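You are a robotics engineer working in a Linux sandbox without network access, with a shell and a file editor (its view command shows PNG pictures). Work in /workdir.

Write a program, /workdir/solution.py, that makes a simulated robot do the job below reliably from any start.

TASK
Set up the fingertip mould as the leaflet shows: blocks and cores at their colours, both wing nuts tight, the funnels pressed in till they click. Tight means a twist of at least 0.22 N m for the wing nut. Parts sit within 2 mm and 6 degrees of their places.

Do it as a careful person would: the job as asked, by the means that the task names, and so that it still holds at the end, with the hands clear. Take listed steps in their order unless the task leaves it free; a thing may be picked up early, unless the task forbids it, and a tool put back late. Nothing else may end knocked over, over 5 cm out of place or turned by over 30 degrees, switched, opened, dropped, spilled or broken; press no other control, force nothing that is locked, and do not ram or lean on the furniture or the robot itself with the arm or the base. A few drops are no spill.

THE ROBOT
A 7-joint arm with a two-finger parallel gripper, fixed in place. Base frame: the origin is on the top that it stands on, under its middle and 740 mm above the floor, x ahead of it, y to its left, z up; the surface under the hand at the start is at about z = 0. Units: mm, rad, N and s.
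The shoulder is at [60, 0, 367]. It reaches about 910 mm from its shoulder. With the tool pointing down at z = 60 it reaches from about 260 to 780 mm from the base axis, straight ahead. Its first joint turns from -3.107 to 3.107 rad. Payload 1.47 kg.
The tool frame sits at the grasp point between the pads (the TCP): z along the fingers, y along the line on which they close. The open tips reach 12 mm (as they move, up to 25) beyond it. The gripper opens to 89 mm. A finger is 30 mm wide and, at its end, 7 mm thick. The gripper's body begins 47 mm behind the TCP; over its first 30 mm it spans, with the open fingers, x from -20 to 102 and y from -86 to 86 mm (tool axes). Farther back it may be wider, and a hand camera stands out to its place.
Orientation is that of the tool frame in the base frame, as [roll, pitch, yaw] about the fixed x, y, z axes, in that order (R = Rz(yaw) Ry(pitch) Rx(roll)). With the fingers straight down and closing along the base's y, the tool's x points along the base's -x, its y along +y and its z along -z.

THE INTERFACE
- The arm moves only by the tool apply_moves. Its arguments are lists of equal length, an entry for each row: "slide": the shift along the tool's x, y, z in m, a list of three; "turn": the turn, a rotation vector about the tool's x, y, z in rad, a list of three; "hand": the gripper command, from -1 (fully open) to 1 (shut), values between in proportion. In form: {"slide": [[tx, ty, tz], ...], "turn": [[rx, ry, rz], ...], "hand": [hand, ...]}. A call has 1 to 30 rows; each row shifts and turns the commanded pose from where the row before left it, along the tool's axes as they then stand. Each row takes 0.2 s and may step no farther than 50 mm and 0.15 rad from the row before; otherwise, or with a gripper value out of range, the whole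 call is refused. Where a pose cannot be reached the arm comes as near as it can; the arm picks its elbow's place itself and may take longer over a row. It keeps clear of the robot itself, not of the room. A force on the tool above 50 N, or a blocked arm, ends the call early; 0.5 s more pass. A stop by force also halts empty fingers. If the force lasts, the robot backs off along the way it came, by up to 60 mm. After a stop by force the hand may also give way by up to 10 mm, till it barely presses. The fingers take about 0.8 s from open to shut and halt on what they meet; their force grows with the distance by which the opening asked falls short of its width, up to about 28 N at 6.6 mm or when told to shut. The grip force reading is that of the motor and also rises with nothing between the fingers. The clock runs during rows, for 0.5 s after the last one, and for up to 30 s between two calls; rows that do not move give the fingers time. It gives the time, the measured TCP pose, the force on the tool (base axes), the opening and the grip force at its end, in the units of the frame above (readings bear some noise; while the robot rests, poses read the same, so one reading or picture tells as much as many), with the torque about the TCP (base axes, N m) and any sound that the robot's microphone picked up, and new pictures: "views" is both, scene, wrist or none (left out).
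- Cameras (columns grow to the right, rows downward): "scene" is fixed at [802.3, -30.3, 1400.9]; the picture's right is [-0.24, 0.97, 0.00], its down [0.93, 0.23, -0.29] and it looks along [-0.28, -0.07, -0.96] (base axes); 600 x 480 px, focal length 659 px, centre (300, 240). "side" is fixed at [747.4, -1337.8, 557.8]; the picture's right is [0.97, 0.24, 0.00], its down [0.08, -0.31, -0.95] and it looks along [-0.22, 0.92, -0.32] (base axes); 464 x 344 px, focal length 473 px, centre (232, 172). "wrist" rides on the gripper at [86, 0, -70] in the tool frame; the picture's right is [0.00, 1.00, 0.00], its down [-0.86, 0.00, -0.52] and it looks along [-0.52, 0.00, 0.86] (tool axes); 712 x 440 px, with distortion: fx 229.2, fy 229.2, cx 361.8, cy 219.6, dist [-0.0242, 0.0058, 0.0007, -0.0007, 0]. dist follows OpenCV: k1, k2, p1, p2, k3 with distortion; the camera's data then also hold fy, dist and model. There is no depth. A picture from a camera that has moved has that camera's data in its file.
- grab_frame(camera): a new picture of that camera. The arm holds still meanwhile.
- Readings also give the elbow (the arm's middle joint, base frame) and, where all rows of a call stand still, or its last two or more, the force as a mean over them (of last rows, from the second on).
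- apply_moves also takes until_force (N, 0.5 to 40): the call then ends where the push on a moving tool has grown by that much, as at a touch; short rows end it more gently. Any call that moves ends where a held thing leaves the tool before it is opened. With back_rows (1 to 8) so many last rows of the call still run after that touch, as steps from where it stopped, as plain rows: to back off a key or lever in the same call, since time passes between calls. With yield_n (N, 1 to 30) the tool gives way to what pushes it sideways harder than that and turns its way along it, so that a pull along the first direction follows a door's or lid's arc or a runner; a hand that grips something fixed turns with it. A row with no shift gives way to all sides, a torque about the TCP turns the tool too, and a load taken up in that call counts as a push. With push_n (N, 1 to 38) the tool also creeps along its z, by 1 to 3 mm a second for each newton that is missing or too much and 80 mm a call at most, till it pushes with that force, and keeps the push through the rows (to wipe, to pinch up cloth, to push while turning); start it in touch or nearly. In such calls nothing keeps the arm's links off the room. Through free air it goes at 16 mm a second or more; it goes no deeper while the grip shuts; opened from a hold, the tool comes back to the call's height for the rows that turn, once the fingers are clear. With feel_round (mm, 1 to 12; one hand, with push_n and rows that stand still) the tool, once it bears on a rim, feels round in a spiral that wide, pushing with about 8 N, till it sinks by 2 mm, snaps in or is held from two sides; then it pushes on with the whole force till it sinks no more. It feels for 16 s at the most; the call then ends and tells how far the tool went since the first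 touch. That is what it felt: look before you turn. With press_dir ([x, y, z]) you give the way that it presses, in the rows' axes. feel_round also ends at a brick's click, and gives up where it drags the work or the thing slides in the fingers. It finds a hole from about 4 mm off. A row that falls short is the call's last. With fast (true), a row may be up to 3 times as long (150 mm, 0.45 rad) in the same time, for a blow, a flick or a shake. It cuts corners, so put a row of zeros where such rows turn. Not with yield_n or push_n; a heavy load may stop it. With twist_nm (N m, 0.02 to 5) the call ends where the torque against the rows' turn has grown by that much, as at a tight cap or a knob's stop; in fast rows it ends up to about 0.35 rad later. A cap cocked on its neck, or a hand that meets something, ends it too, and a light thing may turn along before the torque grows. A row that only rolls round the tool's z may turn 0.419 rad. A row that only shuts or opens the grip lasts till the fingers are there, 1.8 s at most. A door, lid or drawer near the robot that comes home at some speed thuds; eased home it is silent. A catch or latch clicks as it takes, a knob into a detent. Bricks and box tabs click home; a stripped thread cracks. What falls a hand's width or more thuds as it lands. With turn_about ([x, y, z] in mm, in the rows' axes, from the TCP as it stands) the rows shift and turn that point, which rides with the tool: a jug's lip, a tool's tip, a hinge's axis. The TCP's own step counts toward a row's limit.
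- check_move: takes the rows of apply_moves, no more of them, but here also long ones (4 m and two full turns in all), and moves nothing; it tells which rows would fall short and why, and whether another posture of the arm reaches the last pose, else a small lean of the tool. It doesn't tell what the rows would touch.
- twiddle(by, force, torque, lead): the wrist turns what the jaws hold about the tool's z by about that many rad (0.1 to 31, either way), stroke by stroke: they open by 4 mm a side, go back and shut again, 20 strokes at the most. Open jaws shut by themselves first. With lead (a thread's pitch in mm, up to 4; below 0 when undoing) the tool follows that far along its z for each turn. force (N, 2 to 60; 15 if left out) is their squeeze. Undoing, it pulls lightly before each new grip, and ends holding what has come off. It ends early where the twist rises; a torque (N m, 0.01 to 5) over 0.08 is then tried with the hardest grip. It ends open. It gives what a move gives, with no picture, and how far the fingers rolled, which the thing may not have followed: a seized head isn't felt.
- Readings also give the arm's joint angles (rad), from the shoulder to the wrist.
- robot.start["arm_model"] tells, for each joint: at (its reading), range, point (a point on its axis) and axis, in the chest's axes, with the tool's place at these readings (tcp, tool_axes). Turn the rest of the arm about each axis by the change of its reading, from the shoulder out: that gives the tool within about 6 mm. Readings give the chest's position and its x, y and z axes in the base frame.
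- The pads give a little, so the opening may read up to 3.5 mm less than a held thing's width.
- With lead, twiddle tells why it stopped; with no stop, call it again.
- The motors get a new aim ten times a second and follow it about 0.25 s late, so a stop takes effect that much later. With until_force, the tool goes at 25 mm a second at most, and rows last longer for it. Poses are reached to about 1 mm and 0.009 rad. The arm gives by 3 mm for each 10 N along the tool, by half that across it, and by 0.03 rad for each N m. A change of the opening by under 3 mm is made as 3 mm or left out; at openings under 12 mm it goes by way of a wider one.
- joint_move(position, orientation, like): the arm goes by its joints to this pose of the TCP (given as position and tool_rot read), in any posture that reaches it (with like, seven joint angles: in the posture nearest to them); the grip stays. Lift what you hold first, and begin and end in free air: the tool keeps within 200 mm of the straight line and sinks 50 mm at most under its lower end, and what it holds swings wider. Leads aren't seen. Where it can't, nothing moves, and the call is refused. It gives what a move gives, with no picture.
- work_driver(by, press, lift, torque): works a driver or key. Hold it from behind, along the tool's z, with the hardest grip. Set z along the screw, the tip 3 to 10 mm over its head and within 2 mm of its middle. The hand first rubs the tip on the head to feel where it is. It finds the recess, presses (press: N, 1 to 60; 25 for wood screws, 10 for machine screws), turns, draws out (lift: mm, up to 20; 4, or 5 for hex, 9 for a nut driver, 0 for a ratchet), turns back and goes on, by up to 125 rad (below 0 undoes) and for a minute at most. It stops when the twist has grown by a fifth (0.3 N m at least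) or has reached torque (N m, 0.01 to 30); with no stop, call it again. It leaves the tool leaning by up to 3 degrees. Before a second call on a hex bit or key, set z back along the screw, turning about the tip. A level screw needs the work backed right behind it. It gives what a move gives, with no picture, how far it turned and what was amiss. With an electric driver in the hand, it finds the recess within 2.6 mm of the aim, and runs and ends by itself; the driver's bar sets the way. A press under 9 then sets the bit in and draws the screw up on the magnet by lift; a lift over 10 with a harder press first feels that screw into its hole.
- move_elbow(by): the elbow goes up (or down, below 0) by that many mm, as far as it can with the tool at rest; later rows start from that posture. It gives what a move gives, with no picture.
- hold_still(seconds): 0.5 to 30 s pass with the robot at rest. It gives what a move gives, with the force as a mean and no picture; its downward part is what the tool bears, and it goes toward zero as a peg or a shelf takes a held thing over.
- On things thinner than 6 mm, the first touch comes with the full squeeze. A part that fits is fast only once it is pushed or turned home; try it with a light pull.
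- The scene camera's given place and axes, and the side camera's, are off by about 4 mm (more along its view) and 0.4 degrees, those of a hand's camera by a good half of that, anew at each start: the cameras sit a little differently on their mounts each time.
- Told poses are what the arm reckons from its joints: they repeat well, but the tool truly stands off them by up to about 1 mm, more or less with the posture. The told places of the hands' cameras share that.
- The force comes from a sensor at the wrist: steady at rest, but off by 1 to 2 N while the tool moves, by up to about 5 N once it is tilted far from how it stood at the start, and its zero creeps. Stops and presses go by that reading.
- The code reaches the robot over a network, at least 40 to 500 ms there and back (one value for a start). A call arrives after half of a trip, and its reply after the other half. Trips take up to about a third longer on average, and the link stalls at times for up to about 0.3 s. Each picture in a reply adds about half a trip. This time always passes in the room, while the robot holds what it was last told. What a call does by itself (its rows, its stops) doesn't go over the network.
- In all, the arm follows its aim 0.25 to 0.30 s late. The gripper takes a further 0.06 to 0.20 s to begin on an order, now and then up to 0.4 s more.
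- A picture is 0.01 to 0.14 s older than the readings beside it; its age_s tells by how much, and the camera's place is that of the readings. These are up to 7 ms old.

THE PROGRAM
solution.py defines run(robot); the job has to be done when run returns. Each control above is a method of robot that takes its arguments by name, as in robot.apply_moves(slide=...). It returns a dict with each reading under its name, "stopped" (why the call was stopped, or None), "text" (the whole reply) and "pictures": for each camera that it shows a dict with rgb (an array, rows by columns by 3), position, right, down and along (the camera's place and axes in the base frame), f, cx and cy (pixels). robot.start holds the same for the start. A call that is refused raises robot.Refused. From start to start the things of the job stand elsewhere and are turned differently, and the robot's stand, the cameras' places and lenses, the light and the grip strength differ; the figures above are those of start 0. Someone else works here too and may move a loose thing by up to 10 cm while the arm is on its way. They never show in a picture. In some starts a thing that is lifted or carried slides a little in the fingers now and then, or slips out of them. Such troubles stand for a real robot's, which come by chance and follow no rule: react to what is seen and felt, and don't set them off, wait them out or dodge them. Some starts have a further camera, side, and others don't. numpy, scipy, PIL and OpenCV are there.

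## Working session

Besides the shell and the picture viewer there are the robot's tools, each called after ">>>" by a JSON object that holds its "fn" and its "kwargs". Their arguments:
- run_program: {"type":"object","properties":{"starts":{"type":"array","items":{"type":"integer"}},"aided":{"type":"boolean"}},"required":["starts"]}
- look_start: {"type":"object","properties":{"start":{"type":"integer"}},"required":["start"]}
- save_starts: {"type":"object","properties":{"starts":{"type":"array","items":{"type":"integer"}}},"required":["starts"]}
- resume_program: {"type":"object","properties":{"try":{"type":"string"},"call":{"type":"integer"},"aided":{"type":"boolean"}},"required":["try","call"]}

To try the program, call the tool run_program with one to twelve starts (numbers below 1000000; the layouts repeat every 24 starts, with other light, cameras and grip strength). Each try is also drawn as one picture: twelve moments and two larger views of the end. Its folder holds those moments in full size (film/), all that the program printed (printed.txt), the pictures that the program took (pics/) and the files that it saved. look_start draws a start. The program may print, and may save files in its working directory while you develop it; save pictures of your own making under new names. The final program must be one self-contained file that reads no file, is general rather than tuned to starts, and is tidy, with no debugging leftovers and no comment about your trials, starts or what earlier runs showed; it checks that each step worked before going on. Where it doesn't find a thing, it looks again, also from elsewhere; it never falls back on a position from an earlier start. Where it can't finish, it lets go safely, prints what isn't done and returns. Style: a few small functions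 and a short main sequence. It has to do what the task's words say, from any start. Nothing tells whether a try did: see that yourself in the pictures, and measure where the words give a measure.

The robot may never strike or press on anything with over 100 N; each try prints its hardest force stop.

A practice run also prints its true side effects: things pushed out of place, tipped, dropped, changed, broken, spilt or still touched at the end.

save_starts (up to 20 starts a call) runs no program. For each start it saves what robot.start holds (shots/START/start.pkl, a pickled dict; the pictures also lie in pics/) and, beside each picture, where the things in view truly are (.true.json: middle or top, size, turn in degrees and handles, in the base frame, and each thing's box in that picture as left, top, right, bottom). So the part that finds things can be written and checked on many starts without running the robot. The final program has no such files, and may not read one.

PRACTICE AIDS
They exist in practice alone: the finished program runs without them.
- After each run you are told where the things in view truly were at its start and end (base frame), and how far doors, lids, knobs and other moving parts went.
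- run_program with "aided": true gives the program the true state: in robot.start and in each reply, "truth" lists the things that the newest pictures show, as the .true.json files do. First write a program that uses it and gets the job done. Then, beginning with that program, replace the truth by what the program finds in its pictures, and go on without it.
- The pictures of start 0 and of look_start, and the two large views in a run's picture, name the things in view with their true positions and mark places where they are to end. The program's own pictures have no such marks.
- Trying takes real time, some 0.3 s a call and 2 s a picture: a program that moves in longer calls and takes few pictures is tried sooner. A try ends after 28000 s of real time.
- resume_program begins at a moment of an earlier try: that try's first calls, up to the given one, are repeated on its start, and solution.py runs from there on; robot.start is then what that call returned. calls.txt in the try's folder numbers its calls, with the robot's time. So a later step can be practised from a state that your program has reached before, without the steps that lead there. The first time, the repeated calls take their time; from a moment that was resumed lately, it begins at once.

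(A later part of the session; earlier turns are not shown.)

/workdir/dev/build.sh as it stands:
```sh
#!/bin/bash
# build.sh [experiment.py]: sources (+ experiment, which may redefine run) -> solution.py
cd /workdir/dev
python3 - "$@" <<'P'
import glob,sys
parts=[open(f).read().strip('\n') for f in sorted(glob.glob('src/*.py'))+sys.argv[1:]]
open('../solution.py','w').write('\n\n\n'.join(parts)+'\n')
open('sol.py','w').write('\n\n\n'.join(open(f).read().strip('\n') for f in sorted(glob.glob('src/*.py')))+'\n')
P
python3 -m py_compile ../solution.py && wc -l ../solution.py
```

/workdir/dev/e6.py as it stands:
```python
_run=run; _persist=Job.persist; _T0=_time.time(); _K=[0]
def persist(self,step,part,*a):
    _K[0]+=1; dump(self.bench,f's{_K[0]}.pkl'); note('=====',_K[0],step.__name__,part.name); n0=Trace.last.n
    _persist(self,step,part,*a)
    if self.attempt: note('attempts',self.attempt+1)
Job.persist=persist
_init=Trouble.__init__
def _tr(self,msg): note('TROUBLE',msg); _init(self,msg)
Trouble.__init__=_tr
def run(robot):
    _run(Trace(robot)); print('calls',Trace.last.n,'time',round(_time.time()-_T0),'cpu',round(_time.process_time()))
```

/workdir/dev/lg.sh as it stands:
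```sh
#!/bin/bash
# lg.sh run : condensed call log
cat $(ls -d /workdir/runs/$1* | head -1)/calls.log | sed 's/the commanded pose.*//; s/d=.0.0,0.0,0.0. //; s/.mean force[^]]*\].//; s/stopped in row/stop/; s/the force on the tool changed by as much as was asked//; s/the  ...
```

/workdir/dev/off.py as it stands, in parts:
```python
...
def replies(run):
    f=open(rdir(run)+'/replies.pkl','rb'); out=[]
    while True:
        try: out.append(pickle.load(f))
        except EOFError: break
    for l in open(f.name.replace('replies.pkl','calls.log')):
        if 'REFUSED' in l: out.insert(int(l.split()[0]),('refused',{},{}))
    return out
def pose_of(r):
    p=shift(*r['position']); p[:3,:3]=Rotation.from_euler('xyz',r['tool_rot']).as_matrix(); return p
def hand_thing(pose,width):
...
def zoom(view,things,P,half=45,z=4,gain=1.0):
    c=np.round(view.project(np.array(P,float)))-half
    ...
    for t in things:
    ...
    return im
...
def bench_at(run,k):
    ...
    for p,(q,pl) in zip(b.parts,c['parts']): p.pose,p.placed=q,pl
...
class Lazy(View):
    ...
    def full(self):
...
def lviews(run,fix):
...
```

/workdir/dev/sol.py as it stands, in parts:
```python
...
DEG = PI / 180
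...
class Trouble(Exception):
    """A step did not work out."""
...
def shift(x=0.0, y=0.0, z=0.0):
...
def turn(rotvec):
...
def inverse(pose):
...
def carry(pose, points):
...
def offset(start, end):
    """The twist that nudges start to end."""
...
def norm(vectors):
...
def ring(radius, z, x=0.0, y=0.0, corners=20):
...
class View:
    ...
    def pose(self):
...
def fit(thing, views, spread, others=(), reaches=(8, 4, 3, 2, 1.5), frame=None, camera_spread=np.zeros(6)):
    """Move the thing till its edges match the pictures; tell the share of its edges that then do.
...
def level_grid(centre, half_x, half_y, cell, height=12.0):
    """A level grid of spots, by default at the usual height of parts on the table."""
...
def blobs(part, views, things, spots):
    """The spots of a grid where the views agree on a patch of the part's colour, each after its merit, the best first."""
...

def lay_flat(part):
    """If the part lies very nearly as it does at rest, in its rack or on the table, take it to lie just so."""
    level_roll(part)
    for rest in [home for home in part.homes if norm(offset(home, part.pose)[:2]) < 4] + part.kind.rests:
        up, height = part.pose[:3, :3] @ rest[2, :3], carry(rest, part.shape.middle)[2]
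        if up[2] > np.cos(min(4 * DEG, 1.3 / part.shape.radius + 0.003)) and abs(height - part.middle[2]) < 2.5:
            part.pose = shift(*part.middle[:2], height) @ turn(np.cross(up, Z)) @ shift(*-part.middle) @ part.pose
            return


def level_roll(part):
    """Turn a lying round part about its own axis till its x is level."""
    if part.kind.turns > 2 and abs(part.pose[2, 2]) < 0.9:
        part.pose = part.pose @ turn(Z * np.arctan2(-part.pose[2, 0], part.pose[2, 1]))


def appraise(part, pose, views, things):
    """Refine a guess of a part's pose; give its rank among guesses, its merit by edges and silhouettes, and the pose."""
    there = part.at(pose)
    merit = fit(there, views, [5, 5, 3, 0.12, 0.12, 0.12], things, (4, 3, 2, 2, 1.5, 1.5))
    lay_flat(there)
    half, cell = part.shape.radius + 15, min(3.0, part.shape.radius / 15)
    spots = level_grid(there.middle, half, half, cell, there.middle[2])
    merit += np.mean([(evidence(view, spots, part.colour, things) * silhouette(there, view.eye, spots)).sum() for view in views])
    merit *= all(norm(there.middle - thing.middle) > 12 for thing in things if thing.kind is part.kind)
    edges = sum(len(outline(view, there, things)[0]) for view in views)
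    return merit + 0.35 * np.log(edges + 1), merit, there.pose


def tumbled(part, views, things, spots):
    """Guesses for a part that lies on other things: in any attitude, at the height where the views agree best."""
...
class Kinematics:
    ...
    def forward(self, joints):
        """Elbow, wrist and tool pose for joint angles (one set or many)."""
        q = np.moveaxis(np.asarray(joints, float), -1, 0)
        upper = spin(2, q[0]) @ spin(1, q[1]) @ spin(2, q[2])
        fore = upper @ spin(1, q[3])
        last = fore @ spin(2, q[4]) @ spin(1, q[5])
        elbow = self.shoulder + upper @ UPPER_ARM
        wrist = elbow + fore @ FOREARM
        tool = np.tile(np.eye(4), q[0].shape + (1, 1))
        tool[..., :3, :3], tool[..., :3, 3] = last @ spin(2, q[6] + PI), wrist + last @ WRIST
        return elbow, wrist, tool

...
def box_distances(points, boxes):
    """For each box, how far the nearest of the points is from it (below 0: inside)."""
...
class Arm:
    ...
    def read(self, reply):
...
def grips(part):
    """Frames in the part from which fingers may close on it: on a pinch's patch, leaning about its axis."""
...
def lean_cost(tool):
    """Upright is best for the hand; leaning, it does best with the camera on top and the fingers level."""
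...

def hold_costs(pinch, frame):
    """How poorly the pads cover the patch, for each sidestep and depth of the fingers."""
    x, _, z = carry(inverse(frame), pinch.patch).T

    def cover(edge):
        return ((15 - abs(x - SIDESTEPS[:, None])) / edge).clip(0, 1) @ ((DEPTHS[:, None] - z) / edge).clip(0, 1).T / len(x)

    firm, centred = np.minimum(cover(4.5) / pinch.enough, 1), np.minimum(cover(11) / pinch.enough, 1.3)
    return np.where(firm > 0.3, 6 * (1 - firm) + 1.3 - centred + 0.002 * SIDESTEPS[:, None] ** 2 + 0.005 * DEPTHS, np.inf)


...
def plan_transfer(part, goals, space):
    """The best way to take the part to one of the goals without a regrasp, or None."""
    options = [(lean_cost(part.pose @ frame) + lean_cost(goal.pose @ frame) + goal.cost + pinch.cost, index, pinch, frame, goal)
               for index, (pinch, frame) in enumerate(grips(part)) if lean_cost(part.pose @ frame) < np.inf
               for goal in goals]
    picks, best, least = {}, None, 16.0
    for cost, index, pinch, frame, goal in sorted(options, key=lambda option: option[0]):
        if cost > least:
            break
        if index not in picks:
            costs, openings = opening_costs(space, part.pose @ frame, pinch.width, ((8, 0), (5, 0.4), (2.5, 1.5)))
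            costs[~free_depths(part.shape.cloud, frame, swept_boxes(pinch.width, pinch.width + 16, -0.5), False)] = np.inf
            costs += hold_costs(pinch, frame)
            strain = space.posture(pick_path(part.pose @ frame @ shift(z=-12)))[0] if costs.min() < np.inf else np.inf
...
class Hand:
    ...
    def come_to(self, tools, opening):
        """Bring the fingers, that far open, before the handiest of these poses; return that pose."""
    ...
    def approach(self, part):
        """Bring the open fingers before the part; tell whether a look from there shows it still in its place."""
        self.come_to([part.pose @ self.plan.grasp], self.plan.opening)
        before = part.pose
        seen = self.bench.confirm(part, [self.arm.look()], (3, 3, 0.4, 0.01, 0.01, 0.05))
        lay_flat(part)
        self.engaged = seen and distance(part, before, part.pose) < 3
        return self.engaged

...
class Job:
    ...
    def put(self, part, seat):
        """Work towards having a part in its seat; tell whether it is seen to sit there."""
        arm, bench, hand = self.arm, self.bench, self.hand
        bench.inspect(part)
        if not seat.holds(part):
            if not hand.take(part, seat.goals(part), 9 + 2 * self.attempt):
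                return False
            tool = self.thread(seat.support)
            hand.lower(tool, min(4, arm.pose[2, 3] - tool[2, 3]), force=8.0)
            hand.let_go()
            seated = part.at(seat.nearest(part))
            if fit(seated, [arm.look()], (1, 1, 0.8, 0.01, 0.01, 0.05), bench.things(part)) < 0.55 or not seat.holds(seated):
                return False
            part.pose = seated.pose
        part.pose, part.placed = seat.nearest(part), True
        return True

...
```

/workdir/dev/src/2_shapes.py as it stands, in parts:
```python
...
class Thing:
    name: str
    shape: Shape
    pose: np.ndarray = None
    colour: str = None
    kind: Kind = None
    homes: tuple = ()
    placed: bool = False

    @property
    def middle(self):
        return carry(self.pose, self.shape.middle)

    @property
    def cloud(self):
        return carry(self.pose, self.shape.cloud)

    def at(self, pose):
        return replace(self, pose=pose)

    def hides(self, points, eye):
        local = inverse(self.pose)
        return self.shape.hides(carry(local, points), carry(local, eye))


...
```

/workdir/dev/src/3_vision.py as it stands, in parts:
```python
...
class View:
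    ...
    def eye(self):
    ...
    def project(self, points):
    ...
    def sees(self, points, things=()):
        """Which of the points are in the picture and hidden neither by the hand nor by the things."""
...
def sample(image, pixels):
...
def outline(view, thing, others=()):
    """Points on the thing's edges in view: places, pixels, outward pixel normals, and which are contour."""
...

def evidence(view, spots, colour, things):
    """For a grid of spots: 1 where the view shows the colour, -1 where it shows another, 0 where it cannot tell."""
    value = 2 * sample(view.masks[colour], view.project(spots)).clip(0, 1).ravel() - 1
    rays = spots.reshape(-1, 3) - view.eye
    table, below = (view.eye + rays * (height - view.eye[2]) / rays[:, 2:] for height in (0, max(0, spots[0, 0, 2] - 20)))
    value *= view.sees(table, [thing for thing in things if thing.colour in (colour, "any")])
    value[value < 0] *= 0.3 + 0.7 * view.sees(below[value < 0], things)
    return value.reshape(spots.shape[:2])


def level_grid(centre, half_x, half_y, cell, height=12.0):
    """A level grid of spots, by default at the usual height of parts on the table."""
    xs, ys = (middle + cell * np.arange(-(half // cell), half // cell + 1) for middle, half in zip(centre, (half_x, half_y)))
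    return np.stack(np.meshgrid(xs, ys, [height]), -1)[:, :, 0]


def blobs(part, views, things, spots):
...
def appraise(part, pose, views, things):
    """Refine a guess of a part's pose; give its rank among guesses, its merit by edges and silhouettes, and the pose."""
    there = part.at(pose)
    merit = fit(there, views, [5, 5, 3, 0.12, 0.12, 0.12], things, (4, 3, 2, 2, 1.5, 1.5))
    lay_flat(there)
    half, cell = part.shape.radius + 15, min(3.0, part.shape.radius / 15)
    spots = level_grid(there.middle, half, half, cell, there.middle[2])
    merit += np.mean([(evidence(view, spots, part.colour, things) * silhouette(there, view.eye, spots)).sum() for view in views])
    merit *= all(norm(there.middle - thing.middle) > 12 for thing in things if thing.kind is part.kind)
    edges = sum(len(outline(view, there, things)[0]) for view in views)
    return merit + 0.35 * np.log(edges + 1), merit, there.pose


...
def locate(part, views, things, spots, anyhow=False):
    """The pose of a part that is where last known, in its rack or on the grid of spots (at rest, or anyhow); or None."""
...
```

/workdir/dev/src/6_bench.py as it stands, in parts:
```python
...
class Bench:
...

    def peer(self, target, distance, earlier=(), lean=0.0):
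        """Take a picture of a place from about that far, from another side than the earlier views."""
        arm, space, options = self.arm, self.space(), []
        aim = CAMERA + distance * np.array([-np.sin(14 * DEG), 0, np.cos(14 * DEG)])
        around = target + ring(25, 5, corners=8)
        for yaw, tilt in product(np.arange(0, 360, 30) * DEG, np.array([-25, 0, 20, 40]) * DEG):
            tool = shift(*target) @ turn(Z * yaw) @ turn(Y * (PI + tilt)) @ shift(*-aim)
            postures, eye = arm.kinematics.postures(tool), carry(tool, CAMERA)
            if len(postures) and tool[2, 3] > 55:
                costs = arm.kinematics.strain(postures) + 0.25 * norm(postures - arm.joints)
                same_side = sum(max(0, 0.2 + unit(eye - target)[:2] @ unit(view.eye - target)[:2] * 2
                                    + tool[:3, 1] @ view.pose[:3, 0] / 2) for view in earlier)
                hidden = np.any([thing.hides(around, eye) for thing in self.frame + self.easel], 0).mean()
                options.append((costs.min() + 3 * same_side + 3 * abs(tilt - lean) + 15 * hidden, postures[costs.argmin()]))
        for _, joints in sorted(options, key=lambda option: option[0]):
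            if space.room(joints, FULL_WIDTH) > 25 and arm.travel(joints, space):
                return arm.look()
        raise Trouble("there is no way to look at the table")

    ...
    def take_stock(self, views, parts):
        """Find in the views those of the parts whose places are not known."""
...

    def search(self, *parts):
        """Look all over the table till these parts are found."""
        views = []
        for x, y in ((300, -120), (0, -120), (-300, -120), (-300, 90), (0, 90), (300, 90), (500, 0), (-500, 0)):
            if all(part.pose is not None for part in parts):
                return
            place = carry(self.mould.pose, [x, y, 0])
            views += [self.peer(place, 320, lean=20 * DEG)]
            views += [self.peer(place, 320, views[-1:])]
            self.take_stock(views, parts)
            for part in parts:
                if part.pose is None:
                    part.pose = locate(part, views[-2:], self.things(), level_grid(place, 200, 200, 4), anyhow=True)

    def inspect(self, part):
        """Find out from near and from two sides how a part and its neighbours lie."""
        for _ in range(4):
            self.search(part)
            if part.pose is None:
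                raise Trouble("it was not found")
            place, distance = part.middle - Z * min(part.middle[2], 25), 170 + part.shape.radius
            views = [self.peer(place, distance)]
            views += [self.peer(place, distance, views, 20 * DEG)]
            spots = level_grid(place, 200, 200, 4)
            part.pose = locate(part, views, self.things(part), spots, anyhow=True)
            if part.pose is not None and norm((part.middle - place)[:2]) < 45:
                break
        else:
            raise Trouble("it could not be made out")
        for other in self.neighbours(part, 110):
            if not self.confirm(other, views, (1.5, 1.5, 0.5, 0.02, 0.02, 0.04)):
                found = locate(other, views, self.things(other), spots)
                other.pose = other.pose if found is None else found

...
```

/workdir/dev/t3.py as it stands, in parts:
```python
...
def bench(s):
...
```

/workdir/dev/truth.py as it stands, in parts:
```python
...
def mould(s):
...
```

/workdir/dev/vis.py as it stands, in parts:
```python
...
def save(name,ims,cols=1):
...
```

View /workdir/view/a.png

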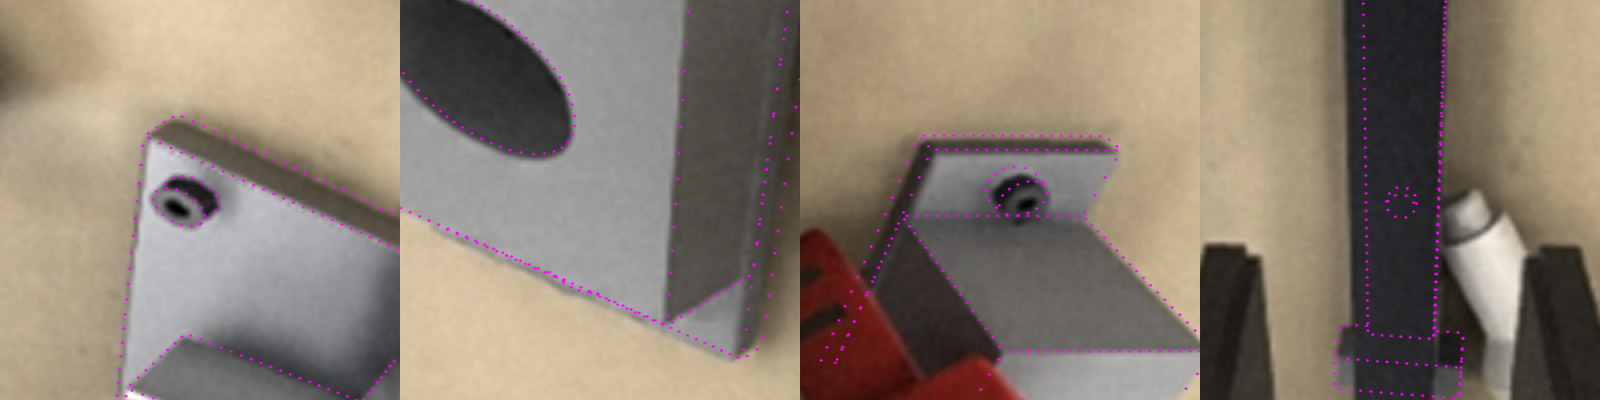

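```bash
cd /workdir/dev; python3 - <<'E'
def sub(path,old,new):
    s=open(path).read(); assert s.count(old)==1,(path,old,s.count(old)); open(path,'w').write(s.replace(old,new))
s=open('src/3_vision.py').read()
old=s[s.index('def lay_flat'):s.index('def level_roll')]
sub('src/3_vision.py',old,'''def lay_flat(part, things):
    """If the part lies very nearly as at rest, or roughly so with nothing to lean on, take it to lie just so; tell if it does."""
    level_roll(part)
    cloud = part.cloud
    leeway = 3 if all(box_distances(carry(inverse(thing.pose), cloud), thing.shape.boxes).min() > 3 for thing in things) else 1
    for rest in [home for home in part.homes if norm(offset(home, part.pose)[:2]) < 4] + part.kind.rests:
        up, height = part.pose[:3, :3] @ rest[2, :3], carry(rest, part.shape.middle)[2]
        if up[2] > np.cos(leeway * (1.3 / part.shape.radius + 0.003)) and -5 < part.middle[2] - height < 2.2 * leeway:
            part.pose = shift(*part.middle[:2], height) @ turn(np.cross(up, Z)) @ shift(*-part.middle) @ part.pose
            return True
    return False


''')
sub('src/3_vision.py','''    lay_flat(there)
''','''    if lay_flat(there, things):
        fit(there, views, [1.5, 1.5, 0, 0, 0, 0.03], things, (2, 1.5))
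''')
sub('src/8_skills.py','lay_flat(part)','lay_flat(part, self.bench.things(part))')
sub('src/6_bench.py','''lean=0.0):
        """Take a picture of a place from about that far, from another side than the earlier views."""''','''lean=0.0, part=None):
        """Take a picture of a place, or of the part there, from about that far and from another side than the earlier views."""''')
sub('src/6_bench.py','''        around = target + ring(25, 5, corners=8)
''','''        around, screens = target + ring(25, 5, corners=8), self.frame + self.easel
        if part:
            around, screens = part.cloud[::len(part.cloud) // 24], self.things(part)
''')
sub('src/6_bench.py','for thing in self.frame + self.easel], 0)','for thing in screens], 0)')
sub('src/6_bench.py','''            views = [self.peer(place, distance)]
            views += [self.peer(place, distance, views, 20 * DEG)]
''','''            views = [self.peer(place, distance, (), -25 * DEG, part)]
            views += [self.peer(place, distance, views, -25 * DEG, part)]
            views += [self.peer(place, distance, (), 20 * DEG, part)]
''')
sub('src/6_bench.py','from near and from two sides how','from near, from two sides and from above, how')
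sub('src/2_shapes.py','''    homes: tuple = ()
''','''    homes: tuple = ()
    tried: tuple = ()
''')
sub('src/7_planning.py','''    options = [(lean_cost(part.pose @ frame) + lean_cost(goal.pose @ frame) + goal.cost + pinch.cost, index, pinch, frame, goal)
               for index, (pinch, frame) in enumerate(grips(part)) if lean_cost(part.pose @ frame) < np.inf
               for goal in goals]
''','''    takes = [(lean_cost(part.pose @ frame) + pinch.cost + repeat_cost(part.pose @ frame, part.tried), pinch, frame)
             for pinch, frame in grips(part)]
    options = [(cost + lean_cost(goal.pose @ frame) + goal.cost, index, pinch, frame, goal)
               for index, (cost, pinch, frame) in enumerate(takes) if cost < np.inf for goal in goals]
''')
sub('src/7_planning.py','''def hold_costs(''','''def repeat_cost(tool, tried):
    """What has been tried at the same spot has failed, or the part would not be there any more."""
    return 2 * sum(norm(tool[:3, 3] - other[:3, 3]) < 40 and np.sum(tool[:3, :3] * other[:3, :3]) > 2.9 for other in tried)


def hold_costs(''')
sub('src/8_skills.py','''        self.come_to([part.pose @ self.plan.grasp], self.plan.opening)
''','''        part.tried += (part.pose @ self.plan.grasp,)
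        self.come_to(part.tried[-1:], self.plan.opening)
''')
sub('src/9_job.py','min(4, arm.pose[2, 3] - tool[2, 3]), force=8.0)','min(4, arm.pose[2, 3] - tool[2, 3]), 0, 8.0)')
E
./build.sh trace.py e6.py; cat > t9.py <<'E'
from off import *
import sol
run='032_start0'
b,c=bench_at(run,7); V=lviews(run,c['fix'])
for calls in ((195,197),(203,205)):
  W=[v.full() for v in V if v.call in calls]
  p=b.cores[2]; p.pose=None; true=np.array([561,-130,64.])
  things=b.things(p); spots=level_grid(true+[8,-5,0],200,200,4)
  for h in range(0,101,8): print(h,[(round(m,2),s.round()) for m,s in blobs(p,W,things,spots+Z*h)[:2]])
  for g in tumbled(p,W,things,spots):
    r=appraise(p,g,W,things); print(round(r[1],2),p.at(r[2]).middle.round(1),np.degrees(np.arccos(r[2][2,2])).round())
E
python3 t9.py
```

```text
1725 ../solution.py
0 [(np.float32(0.82), array([ 569., -147.,   12.])), (np.float32(0.51), array([ 533., -139.,   12.]))]
8 [(np.float32(0.79), array([ 569., -147.,   20.])), (np.float32(0.42), array([369., -79.,  20.]))]
16 [(np.float32(0.77), array([ 569., -147.,   28.])), (np.float32(0.54), array([ 537., -139.,   28.]))]
24 [(np.float32(0.77), array([ 569., -143.,   36.])), (np.float32(0.41), array([ 561., -111.,   36.]))]
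32 [(np.float32(0.73), array([ 569., -143.,   44.])), (np.float32(0.56), array([ 541., -139.,   44.]))]
40 [(np.float32(0.71), array([ 569., -143.,   52.])), (np.float32(0.5), array([ 541., -335.,   52.]))]
48 [(np.float32(0.79), array([ 569., -139.,   60.])), (np.float32(0.53), array([ 545., -135.,   60.]))]
56 [(np.float32(0.77), array([ 569., -139.,   68.])), (np.float32(0.41), array([ 769., -335.,   68.]))]
64 [(np.float32(0.84), array([ 569., -139.,   76.])), (np.float32(0.4), array([ 433., -107.,   76.]))]
72 [(np.float32(0.76), array([ 569., -135.,   84.])), (np.float32(0.41), array([ 437., -107.,   84.]))]
80 [(np.float32(0.69), array([ 569., -135.,   92.])), (np.float32(0.41), array([ 445., -107.,   92.]))]
88 [(np.float32(0.69), array([ 569., -131.,  100.])), (np.float32(0.41), array([ 453., -111.,  100.]))]
96 [(np.float32(0.68), array([ 569., -131.,  108.])), (np.float32(0.41), array([ 457., -111.,  108.]))]
0 [(np.float32(0.77), array([ 597., -127.,   12.])), (np.float32(0.33), array([ 589., -275.,   12.]))]
8 [(np.float32(0.78), array([ 593., -127.,   20.])), (np.float32(0.34), array([ 585., -275.,   20.]))]
16 [(np.float32(0.8), array([ 589., -131.,   28.])), (np.float32(0.34), array([ 585., -275.,   28.]))]
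24 [(np.float32(0.81), array([ 585., -131.,   36.])), (np.float32(0.34), array([ 581., -275.,   36.]))]
32 [(np.float32(0.75), array([ 581., -135.,   44.])), (np.float32(0.36), array([ 545., -123.,   44.]))]
40 [(np.float32(0.85), array([ 577., -135.,   52.])), (np.float32(0.38), array([ 545., -127.,   52.]))]
48 [(np.float32(0.76), array([ 573., -139.,   60.])), (np.float32(0.34), array([ 577., -275.,   60.]))]
56 [(np.float32(0.83), array([ 569., -139.,   68.])), (np.float32(0.34), array([ 573., -271.,   68.]))]
64 [(np.float32(0.77), array([ 565., -139.,   76.])), (np.float32(0.34), array([ 573., -275.,   76.]))]
72 [(np.float32(0.79), array([ 561., -139.,   84.])), (np.float32(0.34), array([ 569., -271.,   84.]))]
80 [(np.float32(0.68), array([ 557., -143.,   92.])), (np.float32(0.33), array([ 569., -275.,   92.]))]
88 [(np.float32(0.81), array([ 553., -143.,  100.])), (np.float32(0.32), array([ 569., -275.,  100.]))]
96 [(np.float32(0.62), array([ 549., -143.,  108.])), (np.float32(0.32), array([ 565., -271.,  108.]))]
```

```bash
cd /workdir/dev; cat > sub.py <<'E'
def sub(path,old,new):
    s=open(path).read(); assert s.count(old)==1,(path,old,s.count(old)); open(path,'w').write(s.replace(old,new))
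def between(path,a,b):
    s=open(path).read(); i=s.index(a); return s[i:s.index(b,i)]
E
python3 - <<'E'
from sub import *
sub('src/3_vision.py',between('src/3_vision.py','def evidence','def level_grid'),'''def evidence(view, spots, colour, things):
    """For a grid of spots: 1 where the view shows the colour, -1 where it shows another, 0 where it cannot tell."""
    def at_height(height):
        return view.eye + rays * (height - view.eye[2]) / rays[:, 2:]

    value, rays = 2 * sample(view.masks[colour], view.project(spots)).clip(0, 1).ravel() - 1, spots.reshape(-1, 3) - view.eye
    value *= view.sees(at_height(0), [thing for thing in things if thing.colour == "any"])
    for thing in things:
        if thing.colour == colour:
            behind = thing.hides(at_height(0), view.eye)
            value[behind] *= ~view.sees(at_height(thing.cloud[:, 2].max())[behind], things)
    value[value < 0] *= 0.3 + 0.7 * view.sees(at_height(max(0, spots[0, 0, 2] - 20))[value < 0], things)
    return value.reshape(spots.shape[:2])


''')
E
./build.sh trace.py e6.py; cat > t9.py <<'E'
from off import *
import time
run='032_start0'
b,c=bench_at(run,7); V=lviews(run,c['fix'])
for calls in ((195,197),(203,205),(193,197,199)):
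  W=[v.full() for v in V if v.call in calls]
  p=b.cores[2]; p.pose=None; true=np.array([561,-130,64.])
  things=b.things(p); spots=level_grid(true+[8,-5,0],200,200,4); t=time.time()
  print(calls,[(float(round(m,2)),int(s[2])) for h in range(0,101,8) for m,s in blobs(p,W,things,spots+Z*h)[:1]])
  for g in tumbled(p,W,things,spots):
    r=appraise(p,g,W,things); print('  ',round(r[1],2),p.at(r[2]).middle.round(1),np.degrees(np.arccos(r[2][2,2])).round())
  print(time.time()-t)
E
python3 t9.py
```

```text
1730 ../solution.py
(195, 197) [(1.1100000143051147, 12), (1.1299999952316284, 20), (1.159999966621399, 28), (1.149999976158142, 36), (1.1299999952316284, 44), (1.1299999952316284, 52), (1.0499999523162842, 60), (1.0499999523162842, 68), (0.949999988079071, 76), (0.8700000047683716, 84), (0.8100000023841858, 92), (0.7300000190734863, 100), (0.6200000047683716, 108)]
   0.54 [ 556.  -131.8   28. ] 99.0
   0.52 [ 556.  -131.8   28. ] 70.0
   0.52 [ 556.  -131.8   28. ] 102.0
   0.52 [ 556. -130.   28.] 131.0
   0.51 [ 556.  -131.8   28. ] 121.0
   0.94 [ 557.7 -135.9   28.3] 49.0
   0.49 [ 559.6 -135.4   28. ] 71.0
   0.5 [ 556. -130.   28.] 136.0
4.680454969406128
(203, 205) [(0.8999999761581421, 12), (0.8999999761581421, 20), (0.9300000071525574, 28), (0.9200000166893005, 36), (0.9100000262260437, 44), (0.9599999785423279, 52), (0.9300000071525574, 60), (0.8899999856948853, 68), (0.8799999952316284, 76), (0.7699999809265137, 84), (0.7099999785423279, 92), (0.6499999761581421, 100), (0.6200000047683716, 108)]
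   0.98 [ 564.8 -129.3   55.5] 74.0
   1.32 [ 561.  -130.2   61.3] 77.0
   1.21 [ 561.5 -129.7   59.7] 80.0
   1.05 [ 565.  -129.7   54.4] 75.0
   0.81 [ 562.9 -129.3   50.6] 88.0
   0.75 [ 559.9 -126.3   52.1] 134.0
   1.05 [ 565.  -129.6   54.6] 74.0
   1.04 [ 565.  -129.3   55.3] 74.0
4.47166895866394
(193, 197, 199) [(0.8600000143051147, 12), (0.8799999952316284, 20), (0.9700000286102295, 28), (1.0, 36), (1.0399999618530273, 44), (1.090000033378601, 52), (1.1200000047683716, 60), (1.1100000143051147, 68), (0.9900000095367432, 76), (0.8799999952316284, 84), (0.6700000166893005, 92), (0.4399999976158142, 100), (0.41999998688697815, 108)]
   1.36 [ 560.3 -130.3   64.6] 74.0
   0.94 [ 558.5 -129.8   56.6] 51.0
   1.3 [ 560.  -130.7   64.5] 74.0
   0.9 [ 558.3 -130.9   58.9] 97.0
   0.93 [ 559.4 -128.9   56.6] 51.0
   0.85 [ 559.1 -129.1   57.7] 126.0
   1.0 [ 559.7 -131.    64.7] 74.0
   0.84 [ 559.1 -129.1   57.1] 124.0
7.290185451507568
```

```bash
cd /workdir/dev; python3 - <<'E'
from sub import *
sub('src/3_vision.py','''    edges = sum(len(outline(view, there, things)[0]) for view in views)
    return''','''    edges, unhidden = (sum(len(outline(view, there, others)[0]) for view in views) for others in (things, ()))
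    merit *= min(1, 3 * edges / (unhidden + 1))
    return''')
sub('src/6_bench.py',between('src/6_bench.py','    def search','        else:\n            raise Trouble("it could not'),'''    def look_over(self, place, distance, part=None):
        """Pictures of a place from two sides and from above."""
        views = [self.peer(place, distance, (), -25 * DEG, part)]
        views += [self.peer(place, distance, views, -25 * DEG, part)]
        return views + [self.peer(place, distance, (), 20 * DEG, part)]

    def search(self, *parts):
        """Look all over the table till these parts are found."""
        for x, y in ((0, -60), (300, -120), (-300, -120), (-300, 90), (0, 90), (300, 90), (500, 0), (-500, 0), (0, -250)):
            if all(part.pose is not None for part in parts):
                return
            place = carry(self.mould.pose, [x, y, 0])
            views = self.look_over(place, 300)
            self.take_stock(views, parts)
            for part in parts:
                if part.pose is None:
                    part.pose = locate(part, views, self.things(), level_grid(place, 200, 200, 4), anyhow=True)

    def inspect(self, part):
        """Find out from near how a part and its neighbours lie."""
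        for _ in range(4):
            self.search(part)
            if part.pose is None:
                raise Trouble("it was not found")
            place = np.append(part.middle[:2], np.clip(part.middle[2] - 25, 0, 50))
            views, spots = self.look_over(place, 170 + part.shape.radius, part), level_grid(place, 200, 200, 4)
            part.pose = locate(part, views, self.things(part), spots, anyhow=True)
            if part.pose is not None and norm((part.middle - place)[:2]) < 45:
                break
''')
E
./build.sh trace.py e6.py; sed -i 's/for h in range(0,101,8) for m,s in blobs(p,W,things,spots+Z\*h)\[:1\]\]/for h in range(0,0) for m,s in []]/' t9.py; python3 t9.py | head -12
```

```text
1732 ../solution.py
(195, 197) []
   0.0 [ 556.  -131.8   28. ] 99.0
   0.0 [ 556.  -131.8   28. ] 70.0
   0.0 [ 556.  -131.8   28. ] 102.0
   0.0 [ 556. -130.   28.] 131.0
   0.0 [ 556.  -131.8   28. ] 121.0
   0.38 [ 557.7 -135.9   28.3] 49.0
   0.0 [ 559.6 -135.4   28. ] 71.0
   0.0 [ 556. -130.   28.] 136.0
3.417341709136963
(203, 205) []
   0.98 [ 564.8 -129.3   55.5] 74.0
```

>>> {"fn": "run_program", "kwargs": {"starts": [1,2,9,20], "aided": true}}

```text
start 1: the program ran to its end; ended at 1211 s after 696 calls; force stops 0; side effects: none; picture: runs/033_start1/film.png
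truly, at the start (base frame, mm): cavity block middle [526.0, -527.0, 18.0], turned -172.0 degrees; finger core middle [281.0, -457.0, 21.0], turned -166.0 degrees; cavity block middle [373.0, -505.0, 18.0], turned 3.0 degrees; finger core middle [294.0, -721.0, 21.0], turned -10.0 degrees; cavity block middle [391.0, -401.0, 18.0], turned -114.0 degrees; finger core middle [270.0, -565.0, 25.0], turned 90.0 degrees; core plate middle [170.0, -477.0, 16.0], turned 90.0 degrees; keeper bar middle [175.0, -80.0, 17.0], turned 90.0 degrees; wing nut middle [410.0, -97.0, 9.0], turned 69.0 degrees; wing nut middle [416.0, -23.0, 9.0], turned -112.0 degrees; pouring funnel middle [226.0, -120.0, 11.0], turned 143.0 degrees; pouring funnel middle [215.0, -70.0, 11.0], turned 52.0 degrees; pouring funnel middle [308.0, 67.0, 11.0], turned 137.0 degrees
truly, at the end (base frame, mm): cavity block middle [290.0, -341.0, 26.0], turned 90.0 degrees; finger core middle [296.0, -341.0, 43.0], turned 90.0 degrees; cavity block middle [290.0, -280.0, 26.0], turned 90.0 degrees; finger core middle [297.0, -281.0, 43.0], turned -90.0 degrees; cavity block middle [290.0, -220.0, 26.0], turned -90.0 degrees; finger core middle [296.0, -221.0, 43.0], turned 90.0 degrees; core plate middle [290.0, -281.0, 48.0], turned 90.0 degrees; keeper bar middle [297.0, -280.0, 69.0], turned 90.0 degrees; wing nut middle [297.0, -388.0, 85.0], turned 125.0 degrees; wing nut middle [297.0, -172.0, 85.0], turned -45.0 degrees; pouring funnel middle [276.0, -341.0, 74.0], turned 11.0 degrees; pouring funnel middle [276.0, -281.0, 74.0], turned 122.0 degrees; pouring funnel middle [276.0, -221.0, 74.0], turned 59.0 degrees; leaflet middle [23.0, -356.0, 133.0], turned 89.0 degrees
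funnel: the fingers missed it
funnel: the fingers missed it
The mould is set up.
calls 696 time 1194 cpu 159

start 2: the program ran to its end; ended at 1473 s after 773 calls; force stops 0; side effects: none; picture: runs/033_start2/film.png
truly, at the start (base frame, mm): cavity block middle [254.0, -15.0, 18.0], turned 2.0 degrees; finger core middle [399.0, 33.0, 21.0], turned 90.0 degrees; cavity block middle [159.0, 33.0, 18.0], turned -54.0 degrees; finger core middle [272.0, 204.0, 21.0], turned 44.0 degrees; cavity block middle [307.0, -181.0, 18.0], turned 27.0 degrees; finger core middle [315.0, 125.0, 21.0], turned 90.0 degrees; core plate middle [456.0, 74.0, 16.0], turned -45.0 degrees; keeper bar middle [739.0, -209.0, 17.0], turned -45.0 degrees; wing nut middle [455.0, -366.0, 9.0], turned -81.0 degrees; wing nut middle [585.0, -356.0, 9.0], turned 80.0 degrees; pouring funnel middle [685.0, -191.0, 11.0], turned -108.0 degrees; pouring funnel middle [660.0, -418.0, 11.0], turned 147.0 degrees; pouring funnel middle [701.0, -534.0, 11.0], turned -65.0 degrees
truly, at the end (base frame, mm): cavity block middle [474.0, -106.0, 26.0], turned -46.0 degrees; finger core middle [469.0, -111.0, 43.0], turned -45.0 degrees; cavity block middle [516.0, -149.0, 26.0], turned 135.0 degrees; finger core middle [512.0, -154.0, 43.0], turned -45.0 degrees; cavity block middle [559.0, -191.0, 26.0], turned -45.0 degrees; finger core middle [554.0, -196.0, 43.0], turned -45.0 degrees; core plate middle [517.0, -149.0, 48.0], turned -45.0 degrees; keeper bar middle [511.0, -153.0, 69.0], turned 135.0 degrees; wing nut middle [435.0, -77.0, 85.0], turned 170.0 degrees; wing nut middle [588.0, -230.0, 85.0], turned 64.0 degrees; pouring funnel middle [569.0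, -181.0, 74.0], turned 155.0 degrees; pouring funnel middle [484.0, -96.0, 74.0], turned -81.0 degrees; pouring funnel middle [527.0, -139.0, 74.0], turned -76.0 degrees; leaflet middle [757.0, 2.0, 133.0], turned -45.0 degrees
yellow core: the part slipped out of the fingers
blue core: the part slipped out of the fingers
The mould is set up.
calls 773 time 1332 cpu 150

start 9: the program ran to its end; ended at 1122 s after 564 calls; force stops 0; side effects: none; picture: runs/033_start9/film.png
truly, at the start (base frame, mm): cavity block middle [191.0, 327.0, 18.0], turned -118.0 degrees; finger core middle [288.0, 269.0, 21.0], turned -107.0 degrees; cavity block middle [266.0, 388.0, 18.0], turned -95.0 degrees; finger core middle [386.0, 439.0, 21.0], turned -110.0 degrees; cavity block middle [171.0, 159.0, 18.0], turned -52.0 degrees; finger core middle [355.0, 352.0, 21.0], turned 105.0 degrees; core plate middle [425.0, 280.0, 16.0], turned -90.0 degrees; keeper bar middle [425.0, -120.0, 17.0], turned -90.0 degrees; wing nut middle [216.0, -133.0, 9.0], turned -46.0 degrees; wing nut middle [277.0, -342.0, 9.0], turned -11.0 degrees; pouring funnel middle [314.0, -73.0, 11.0], turned 90.0 degrees; pouring funnel middle [396.0, -193.0, 11.0], turned -8.0 degrees; pouring funnel middle [296.0, -285.0, 12.0], turned -80.0 degrees; leaflet middle [575.0, 110.0, 133.0], turned -93.0 degrees
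truly, at the end (base frame, mm): cavity block middle [310.0, 140.0, 26.0], turned 90.0 degrees; finger core middle [303.0, 140.0, 43.0], turned -90.0 degrees; cavity block middle [310.0, 80.0, 26.0], turned 90.0 degrees; finger core middle [303.0, 80.0, 43.0], turned -90.0 degrees; cavity block middle [310.0, 20.0, 26.0], turned -90.0 degrees; finger core middle [304.0, 20.0, 43.0], turned 90.0 degrees; core plate middle [310.0, 80.0, 48.0], turned -90.0 degrees; keeper bar middle [303.0, 80.0, 69.0], turned 90.0 degrees; wing nut middle [303.0, 188.0, 92.0], turned -150.0 degrees; wing nut middle [201.0, 396.0, 8.0], turned 145.0 degrees; pouring funnel middle [314.0, -73.0, 11.0], turned 90.0 degrees; pouring funnel middle [408.0, -215.0, 11.0], turned 35.0 degrees; pouring funnel middle [296.0, -285.0, 12.0], turned -80.0 degrees; leaflet middle [575.0, 110.0, 133.0], turned -93.0 degrees
blue block: the part slipped out of the fingers
wing nut: the part slipped out of the fingers
wing nut: the fingers missed it
Stopped: gave up on the wing nut. Not done: fit nuts, fit funnels
calls 564 time 972 cpu 199

start 20: the program ran to its end; ended at 991 s after 460 calls; force stops 3, the hardest at 73 N; side effects: none; picture: runs/033_start20/film.png
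truly, at the start (base frame, mm): cavity block middle [162.0, 274.0, 18.0], turned -96.0 degrees; finger core middle [231.0, 209.0, 21.0], turned 60.0 degrees; cavity block middle [247.0, 461.0, 18.0], turned -84.0 degrees; finger core middle [490.0, 357.0, 21.0], turned -19.0 degrees; cavity block middle [159.0, 136.0, 18.0], turned 13.0 degrees; finger core middle [368.0, 365.0, 7.0], turned -93.0 degrees; core plate middle [425.0, 280.0, 16.0], turned -90.0 degrees; keeper bar middle [425.0, -120.0, 17.0], turned -90.0 degrees; wing nut middle [188.0, -86.0, 9.0], turned -98.0 degrees; wing nut middle [224.0, -219.0, 9.0], turned 168.0 degrees; pouring funnel middle [370.0, -116.0, 11.0], turned -10.0 degrees; pouring funnel middle [304.0, -156.0, 19.0], turned 174.0 degrees; pouring funnel middle [361.0, -326.0, 11.0], turned -116.0 degrees; leaflet middle [576.0, 81.0, 133.0], turned -91.0 degrees
truly, at the end (base frame, mm): cavity block middle [310.0, 140.0, 26.0], turned -90.0 degrees; finger core middle [307.0, 150.0, 59.0], turned 47.0 degrees; cavity block middle [310.0, 80.0, 26.0], turned 90.0 degrees; finger core middle [301.0, 81.0, 43.0], turned -91.0 degrees; cavity block middle [310.0, 20.0, 26.0], turned 91.0 degrees; finger core middle [368.0, 365.0, 7.0], turned -93.0 degrees; core plate middle [307.0, 80.0, 48.0], turned -91.0 degrees; keeper bar middle [425.0, -120.0, 17.0], turned -90.0 degrees; wing nut middle [188.0, -86.0, 9.0], turned -98.0 degrees; wing nut middle [224.0, -219.0, 9.0], turned 168.0 degrees; pouring funnel middle [370.0, -116.0, 11.0], turned -10.0 degrees; pouring funnel middle [304.0, -156.0, 19.0], turned 174.0 degrees; pouring funnel middle [361.0, -326.0, 11.0], turned -116.0 degrees; leaflet middle [576.0, 81.0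, 133.0], turned -91.0 degrees
yellow core: the arm was stopped on its way (the force on the tool passed its limit at 50 N (the readings are from after the stop); the commanded pose is now the measured one)
Stopped: gave up on the yellow core. Not done: hang cores, lay bar, fit nuts, fit funnels
calls 460 time 931 cpu 175
```

```bash
cd /workdir/dev; ./lg.sh 033_start20 | sed -n '/===== 5/,$p' | grep -v "^[0-9]* joint  ->[^']*$" | grep -v "n=1 h=[-0-9.]* -> .*\[[, ]*\]$" | cut -c1-150 | head -64
```

```text
  # ===== 5 put red core
  # locate red core (([231.3 , 208.28,  21.  ]), 0)
  # plan red core 8 cost 1.7 w30 open46.0 rel40.0 lean 0,0 tcp[ 0.    0.   56.13] 5.0s
  # fit red core 0.92 [0.38 0.49 0.01] [-0.26 -0.34  0.75]
138 n=1 d=[-0.1,0.6,20] h=-0.03 t=[0,0,-0.01] -> [231.5,209,96.6] [0.2,-0.3,0.1] [0.06,0.01,0.01] 46.4 
139 until_force=6 n=6 d=[0,0,40] h=-0.03 -> [231.4,209,56] [0.1,-0.4,0.2] [0.06,0.01,0.02] 46.4 
  # fit load 0.75 [-0.51  0.05  0.11] [-0.06  0.43  0.03]
  # fit load 0.82 [-1.62  0.01  1.64] [-0.03  0.89  0.  ]
142 until_force=20 n=5 d=[0,0,-45] h=1.0 -> [231.7,208.9,101.4] [0.3,-0.3,-0.1] [0.05,0.03,0] 30.0 
  # fit load 0.6 [0.01 0.03 0.04] [-0. -0.  0.]
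  # fit load 0.72 [-1.89 -0.03  2.48] [ 0.04  0.23 -0.01]
  # fit core plate 0.79 [-0.26  0.14  0.45] [-0.07 -0.01  0.28]
147 n=1 d=[0.6,0.1,7.6] h=1.0 t=[0,0,-0] -> [302.8,139.7,116.4] [0.2,-0.2,0] [0.03,0.01,0.01] 30.0 
148 until_force=10.0 n=1 d=[0,0,5] h=1.0 -> [302.4,140,111.6] [0.4,-0.4,0] [0.07,0.06,0.01] 30.0 
149 until_force=6.0 n=6 d=[0,0,8] h=1.0 -> [302.3,139.9,103.4] [0.3,-0.3,0.3] [0.04,0.04,0.01] 30.0 
150 until_force=12.0 n=4 d=[0,0,21] h=1.0 -> [302.6,139.9,82.1] [0.3,-0.4,0.2] [0.05,0.04,0.01] 30.0 
151 until_force=8.0 n=3 d=[0,0,4] h=1.0 -> [302.3,139.7,78.6] [0.4,-0.5,0.2] [0.07,0.05,0.02] 30.0 
153 n=5 d=[0,0,-60] h=0.1 -> [302.5,139.2,138.7] [0.6,-0.3,0.5] [0.03,0.08,0] 40.0 
  # fit red core 0.93 [-0.93  0.14 -0.65] [-0.03 -0.1   0.39]
  # ===== 6 put yellow core
  # locate yellow core (([490.16, 356.35,  21.  ]), 0)
  # fit blue core 0.78 [-0.46 -0.03 -0.18] [-0.12 -0.25  0.29]
  # plan yellow core 8 cost 1.8 w30 open46.0 rel40.0 lean -7,-8 tcp[ 0.    0.84 57.71] 7.5s
  # fit yellow core 0.95 [ 0.11 -0.08 -0.14] [-0.2   0.03 -0.  ]
164 n=1 d=[0,0.1,20] h=-0.03 -> [492.8,362.1,98] [0.4,-0.4,0.9] [0.09,0.02,-0.01] 46.0 
165 until_force=6 n=6 d=[0,0,40] h=-0.03 -> [490.1,357.2,58] [0.2,-0.6,0.5] [0.09,0.03,0] 46.0 
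  # fit load 0.85 [-0.7   0.02  0.47] [-0.04  0.26  0.03]
  # fit load 0.85 [-1.58 -0.02  1.62] [-0.02  0.49  0.08]
168 until_force=20 n=5 d=[-5.9,0,-44.6] h=1.0 -> [490.1,356.9,102.9] [0.3,-0.6,0.2] [0.09,0.03,0] 30.0 
  # fit load 0.78 [-0.   -0.    0.05] [-0. -0.  0.]
  # fit load 0.77 [-1.14 -0.07  1.51] [0.08 0.17 0.03]
  # fit core plate 0.88 [-0.49 -0.23  0.28] [0.03 0.02 0.16]
172 n=1 d=[0.5,0.3,7.7] h=1.0 -> [303.2,79.8,118.3] [0.3,-0.4,0.5] [0.06,0.02,0.01] 30.0 
173 until_force=10.0 n=1 d=[0.7,0,5] h=1.0 -> [303.5,79.8,112.6] [0.3,-0.3,0.4] [0.05,0.03,-0.01] 30.0 
174 until_force=6.0 n=6 d=[1,0,7.9] h=1.0 -> [303.3,79.6,104.6] [0.4,-0.4,0.5] [0.05,0.04,0.01] 30.0 
175 until_force=12.0 n=4 d=[2.7,0,20.8] h=1.0 -> [303.1,79.1,84] [0.4,-0.1,0.5] [0.05,0.05,0] 30.0 
176 until_force=8.0 n=3 d=[0.5,0,4] h=1.0 -> [300.7,79.8,81.1] [-1.3,2,-0.1] [0.14,0.07,-0.01] 30.0 ["stop 3: ; 
178 n=4 d=[0,0,-60] h=0.1 -> [311,79.1,140.5] [0.1,-0.4,0.3] [0.05,0,0] 40.0 
  # fit yellow core 0.95 [-3.07  0.05  1.21] [-0.    0.11 -0.05]
  # locate yellow core (([299.47,  80.03,  44.75]), 3)
  # plan yellow core 8 cost 2.0 w30 open46.0 rel40.0 lean -11,-8 tcp[ 0.    0.84 57.71] 5.8s
  # fit yellow core 0.94 [-0.46 -0.47 -0.21] [-0.03 -0.11 -0.35]
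189 n=1 d=[-0.6,0.5,20.3] h=-0.03 t=[0,0,0.01] -> [308.7,78.9,120.6] [0.2,-0.4,0.8] [0.06,0.01,0] 46.0 
190 until_force=6 n=6 d=[0,0,40] h=-0.03 -> [301.9,79.3,80.9] [0.4,-0.5,0.8] [0.07,0.02,0] 46.0 
  # fit load 0.66 [-0.18 -0.01  0.32] [ 0.01 -0.12 -0.02]
  # fit load 1.0 [ 0.01 -0.01  0.02] [ 0.02  0.02 -0.04]
193 until_force=20 n=5 d=[-8.2,-0.5,-44.2] h=1.0 -> [301.6,79.2,125.7] [0.2,-0.6,0.4] [0.08,0.04,-0.01] 30.0 
  # fit load 0.53 [0.09 0.04 0.08] [-0.  0.  0.]
  # fit load 0.75 [-0.89  0.01  1.35] [-0.05  2.62  0.  ]
  # fit core plate 0.3 [-1.24  0.06  1.66] [ 0.02  0.   -0.04]
196 n=1 d=[3.7,0,6.5] h=1.0 t=[0,-0.05,0] -> [306.7,79.3,118.1] [0.4,-0.5,0.7] [0.08,0.04,0.01] 30.0 
197 until_force=10.0 n=1 d=[0.9,0,4.9] h=1.0 -> [306.9,79.5,113.9] [0.4,-0.5,0.7] [0.07,0.04,0.01] 30.0 
198 until_force=6.0 n=6 d=[1.4,0,7.9] h=1.0 -> [306.6,79.7,110.9] [0.3,-0.6,0.7] [0.08,0.03,-0.01] 30.0 ["stop 5: ; 
199 push_n=9 feel_round=3 press_dir=[0.18,0,0.98] n=3 h=1.0 -> [301.8,80.4,79.9] [0.3,-0.6,0.7] [0.09,0.06,-0.01] 30.0 [, 'the tool went since the fir
201 until_force=8.0 n=1 d=[-0.2,0,-0.9] h=1.0 -> [301.7,80.2,80.8] [0.3,-0.5,0.8] [0.09,0.02,0] 30.0 
203 n=4 d=[0,0,-60] h=0.1 -> [312,79.9,140.1] [0.4,-0.3,0.8] [0.06,0.04,0] 40.0 
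  # fit yellow core 0.94 [-2.28  0.29  0.28] [-0.09 -0.21 -0.8 ]
  # locate yellow core (([299.72,  80.49,  43.8 ]), 3)
  # plan yellow core 8 cost 2.7 w30 open46.0 rel40.0 lean 10,8 tcp[ 0.    0.84 57.71] 5.0s
  # fit yellow core 0.75 [-0.36 -0.02 -0.12] [-0.01 -0.22  0.47]
214 n=1 d=[0.6,0.1,20.2] h=-0.03 t=[0,-0,-0.01] -> [308.7,80.5,119.6] [0.5,-0.4,0.8] [0.06,0.05,0.01] 46.0 
215 until_force=6 n=5 d=[0,0,40] h=-0.03 -> [301.8,80.4,80.4] [0.4,-0.4,0.7] [0.07,0.03,0.01] 46.0 
  # fit load 0.76 [-0.75 -0.01  0.3 ] [ 0.03  0.38 -0.03]
  # fit load 0.87 [-1.49  0.01  1.71] [-0.02  2.15  0.01]
```

```bash
cd /workdir/dev; cat > t9.py <<'E'
from off import *
run='033_start20'
b,c=bench_at(run,6); V=lviews(run,c['fix']); R=replies(run)
for i in range(172,179): print(i,R[i][2]['joint angles'],R[i][2]['position'],R[i][2]['tool_rot'])
print(R[176][2]['text'][-300:])
last=None
for v in V:
    t=[(t['centre'],t.get('tilt'),t['yaw']) for t in v.truth if t['name']=='core plate']
    if t and t!=last and v.call>115: print(v.call,t); last=t
W=[v.full() for v in V if v.call in (171,179,181,183,185)]
vis.save('a',[zoom(v,[b.plate,b.mould],carry(b.mould.pose,[0,0,52]),130,2) for v in W][:3],3)
E
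python3 t9.py
```

```text
172 [0.166, -0.124, 0.145, 2.896, 0.124, 0.497, 0.195] [303.2, 79.8, 118.3] [-3.14, 0.133, 0.002]
173 [0.166, -0.096, 0.145, 2.896, 0.122, 0.471, 0.195] [303.5, 79.8, 112.6] [-3.14, 0.133, 0.0]
174 [0.164, -0.058, 0.145, 2.896, 0.119, 0.433, 0.197] [303.3, 79.6, 104.6] [-3.14, 0.133, 0.002]
175 [0.161, 0.044, 0.143, 2.892, 0.106, 0.335, 0.201] [303.1, 79.1, 84.0] [-3.14, 0.131, 0.0]
176 [0.164, 0.054, 0.145, 2.896, 0.101, 0.319, 0.206] [300.7, 79.8, 81.1] [-3.142, 0.133, 0.005]
177 [0.162, 0.059, 0.143, 2.889, 0.096, 0.323, 0.206] [303.0, 79.6, 80.9] [-3.142, 0.133, 0.005]
178 [0.161, -0.199, 0.138, 2.866, 0.113, 0.602, 0.19] [311.0, 79.1, 140.5] [-3.142, 0.131, 0.005]
s allow a turn about the tool's z of: [2.793, -3.316]
chest position: [0.1, 0.1, 367.1]
chest axes: [[1.0, 0.0, 0.0], [0.0, 1.0, 0.0], [0.0, 0.0, 1.0]]
stopped in row 3: the force on the tool changed by as much as was asked; the commanded pose now lies on the row's line, as far along as the tool got
116 [([425.0, 280.0, 16.0], 0, -90.0)]
119 [([310.0, 80.0, 108.0], 0, -90.0)]
127 [([310.0, 80.0, 48.0], 0, -90.0)]
179 [([307.0, 80.0, 50.0], 1, -91.0)]
204 [([307.0, 80.0, 49.0], 1, -91.0)]
229 [([307.0, 80.0, 48.0], 0, -91.0)]
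```

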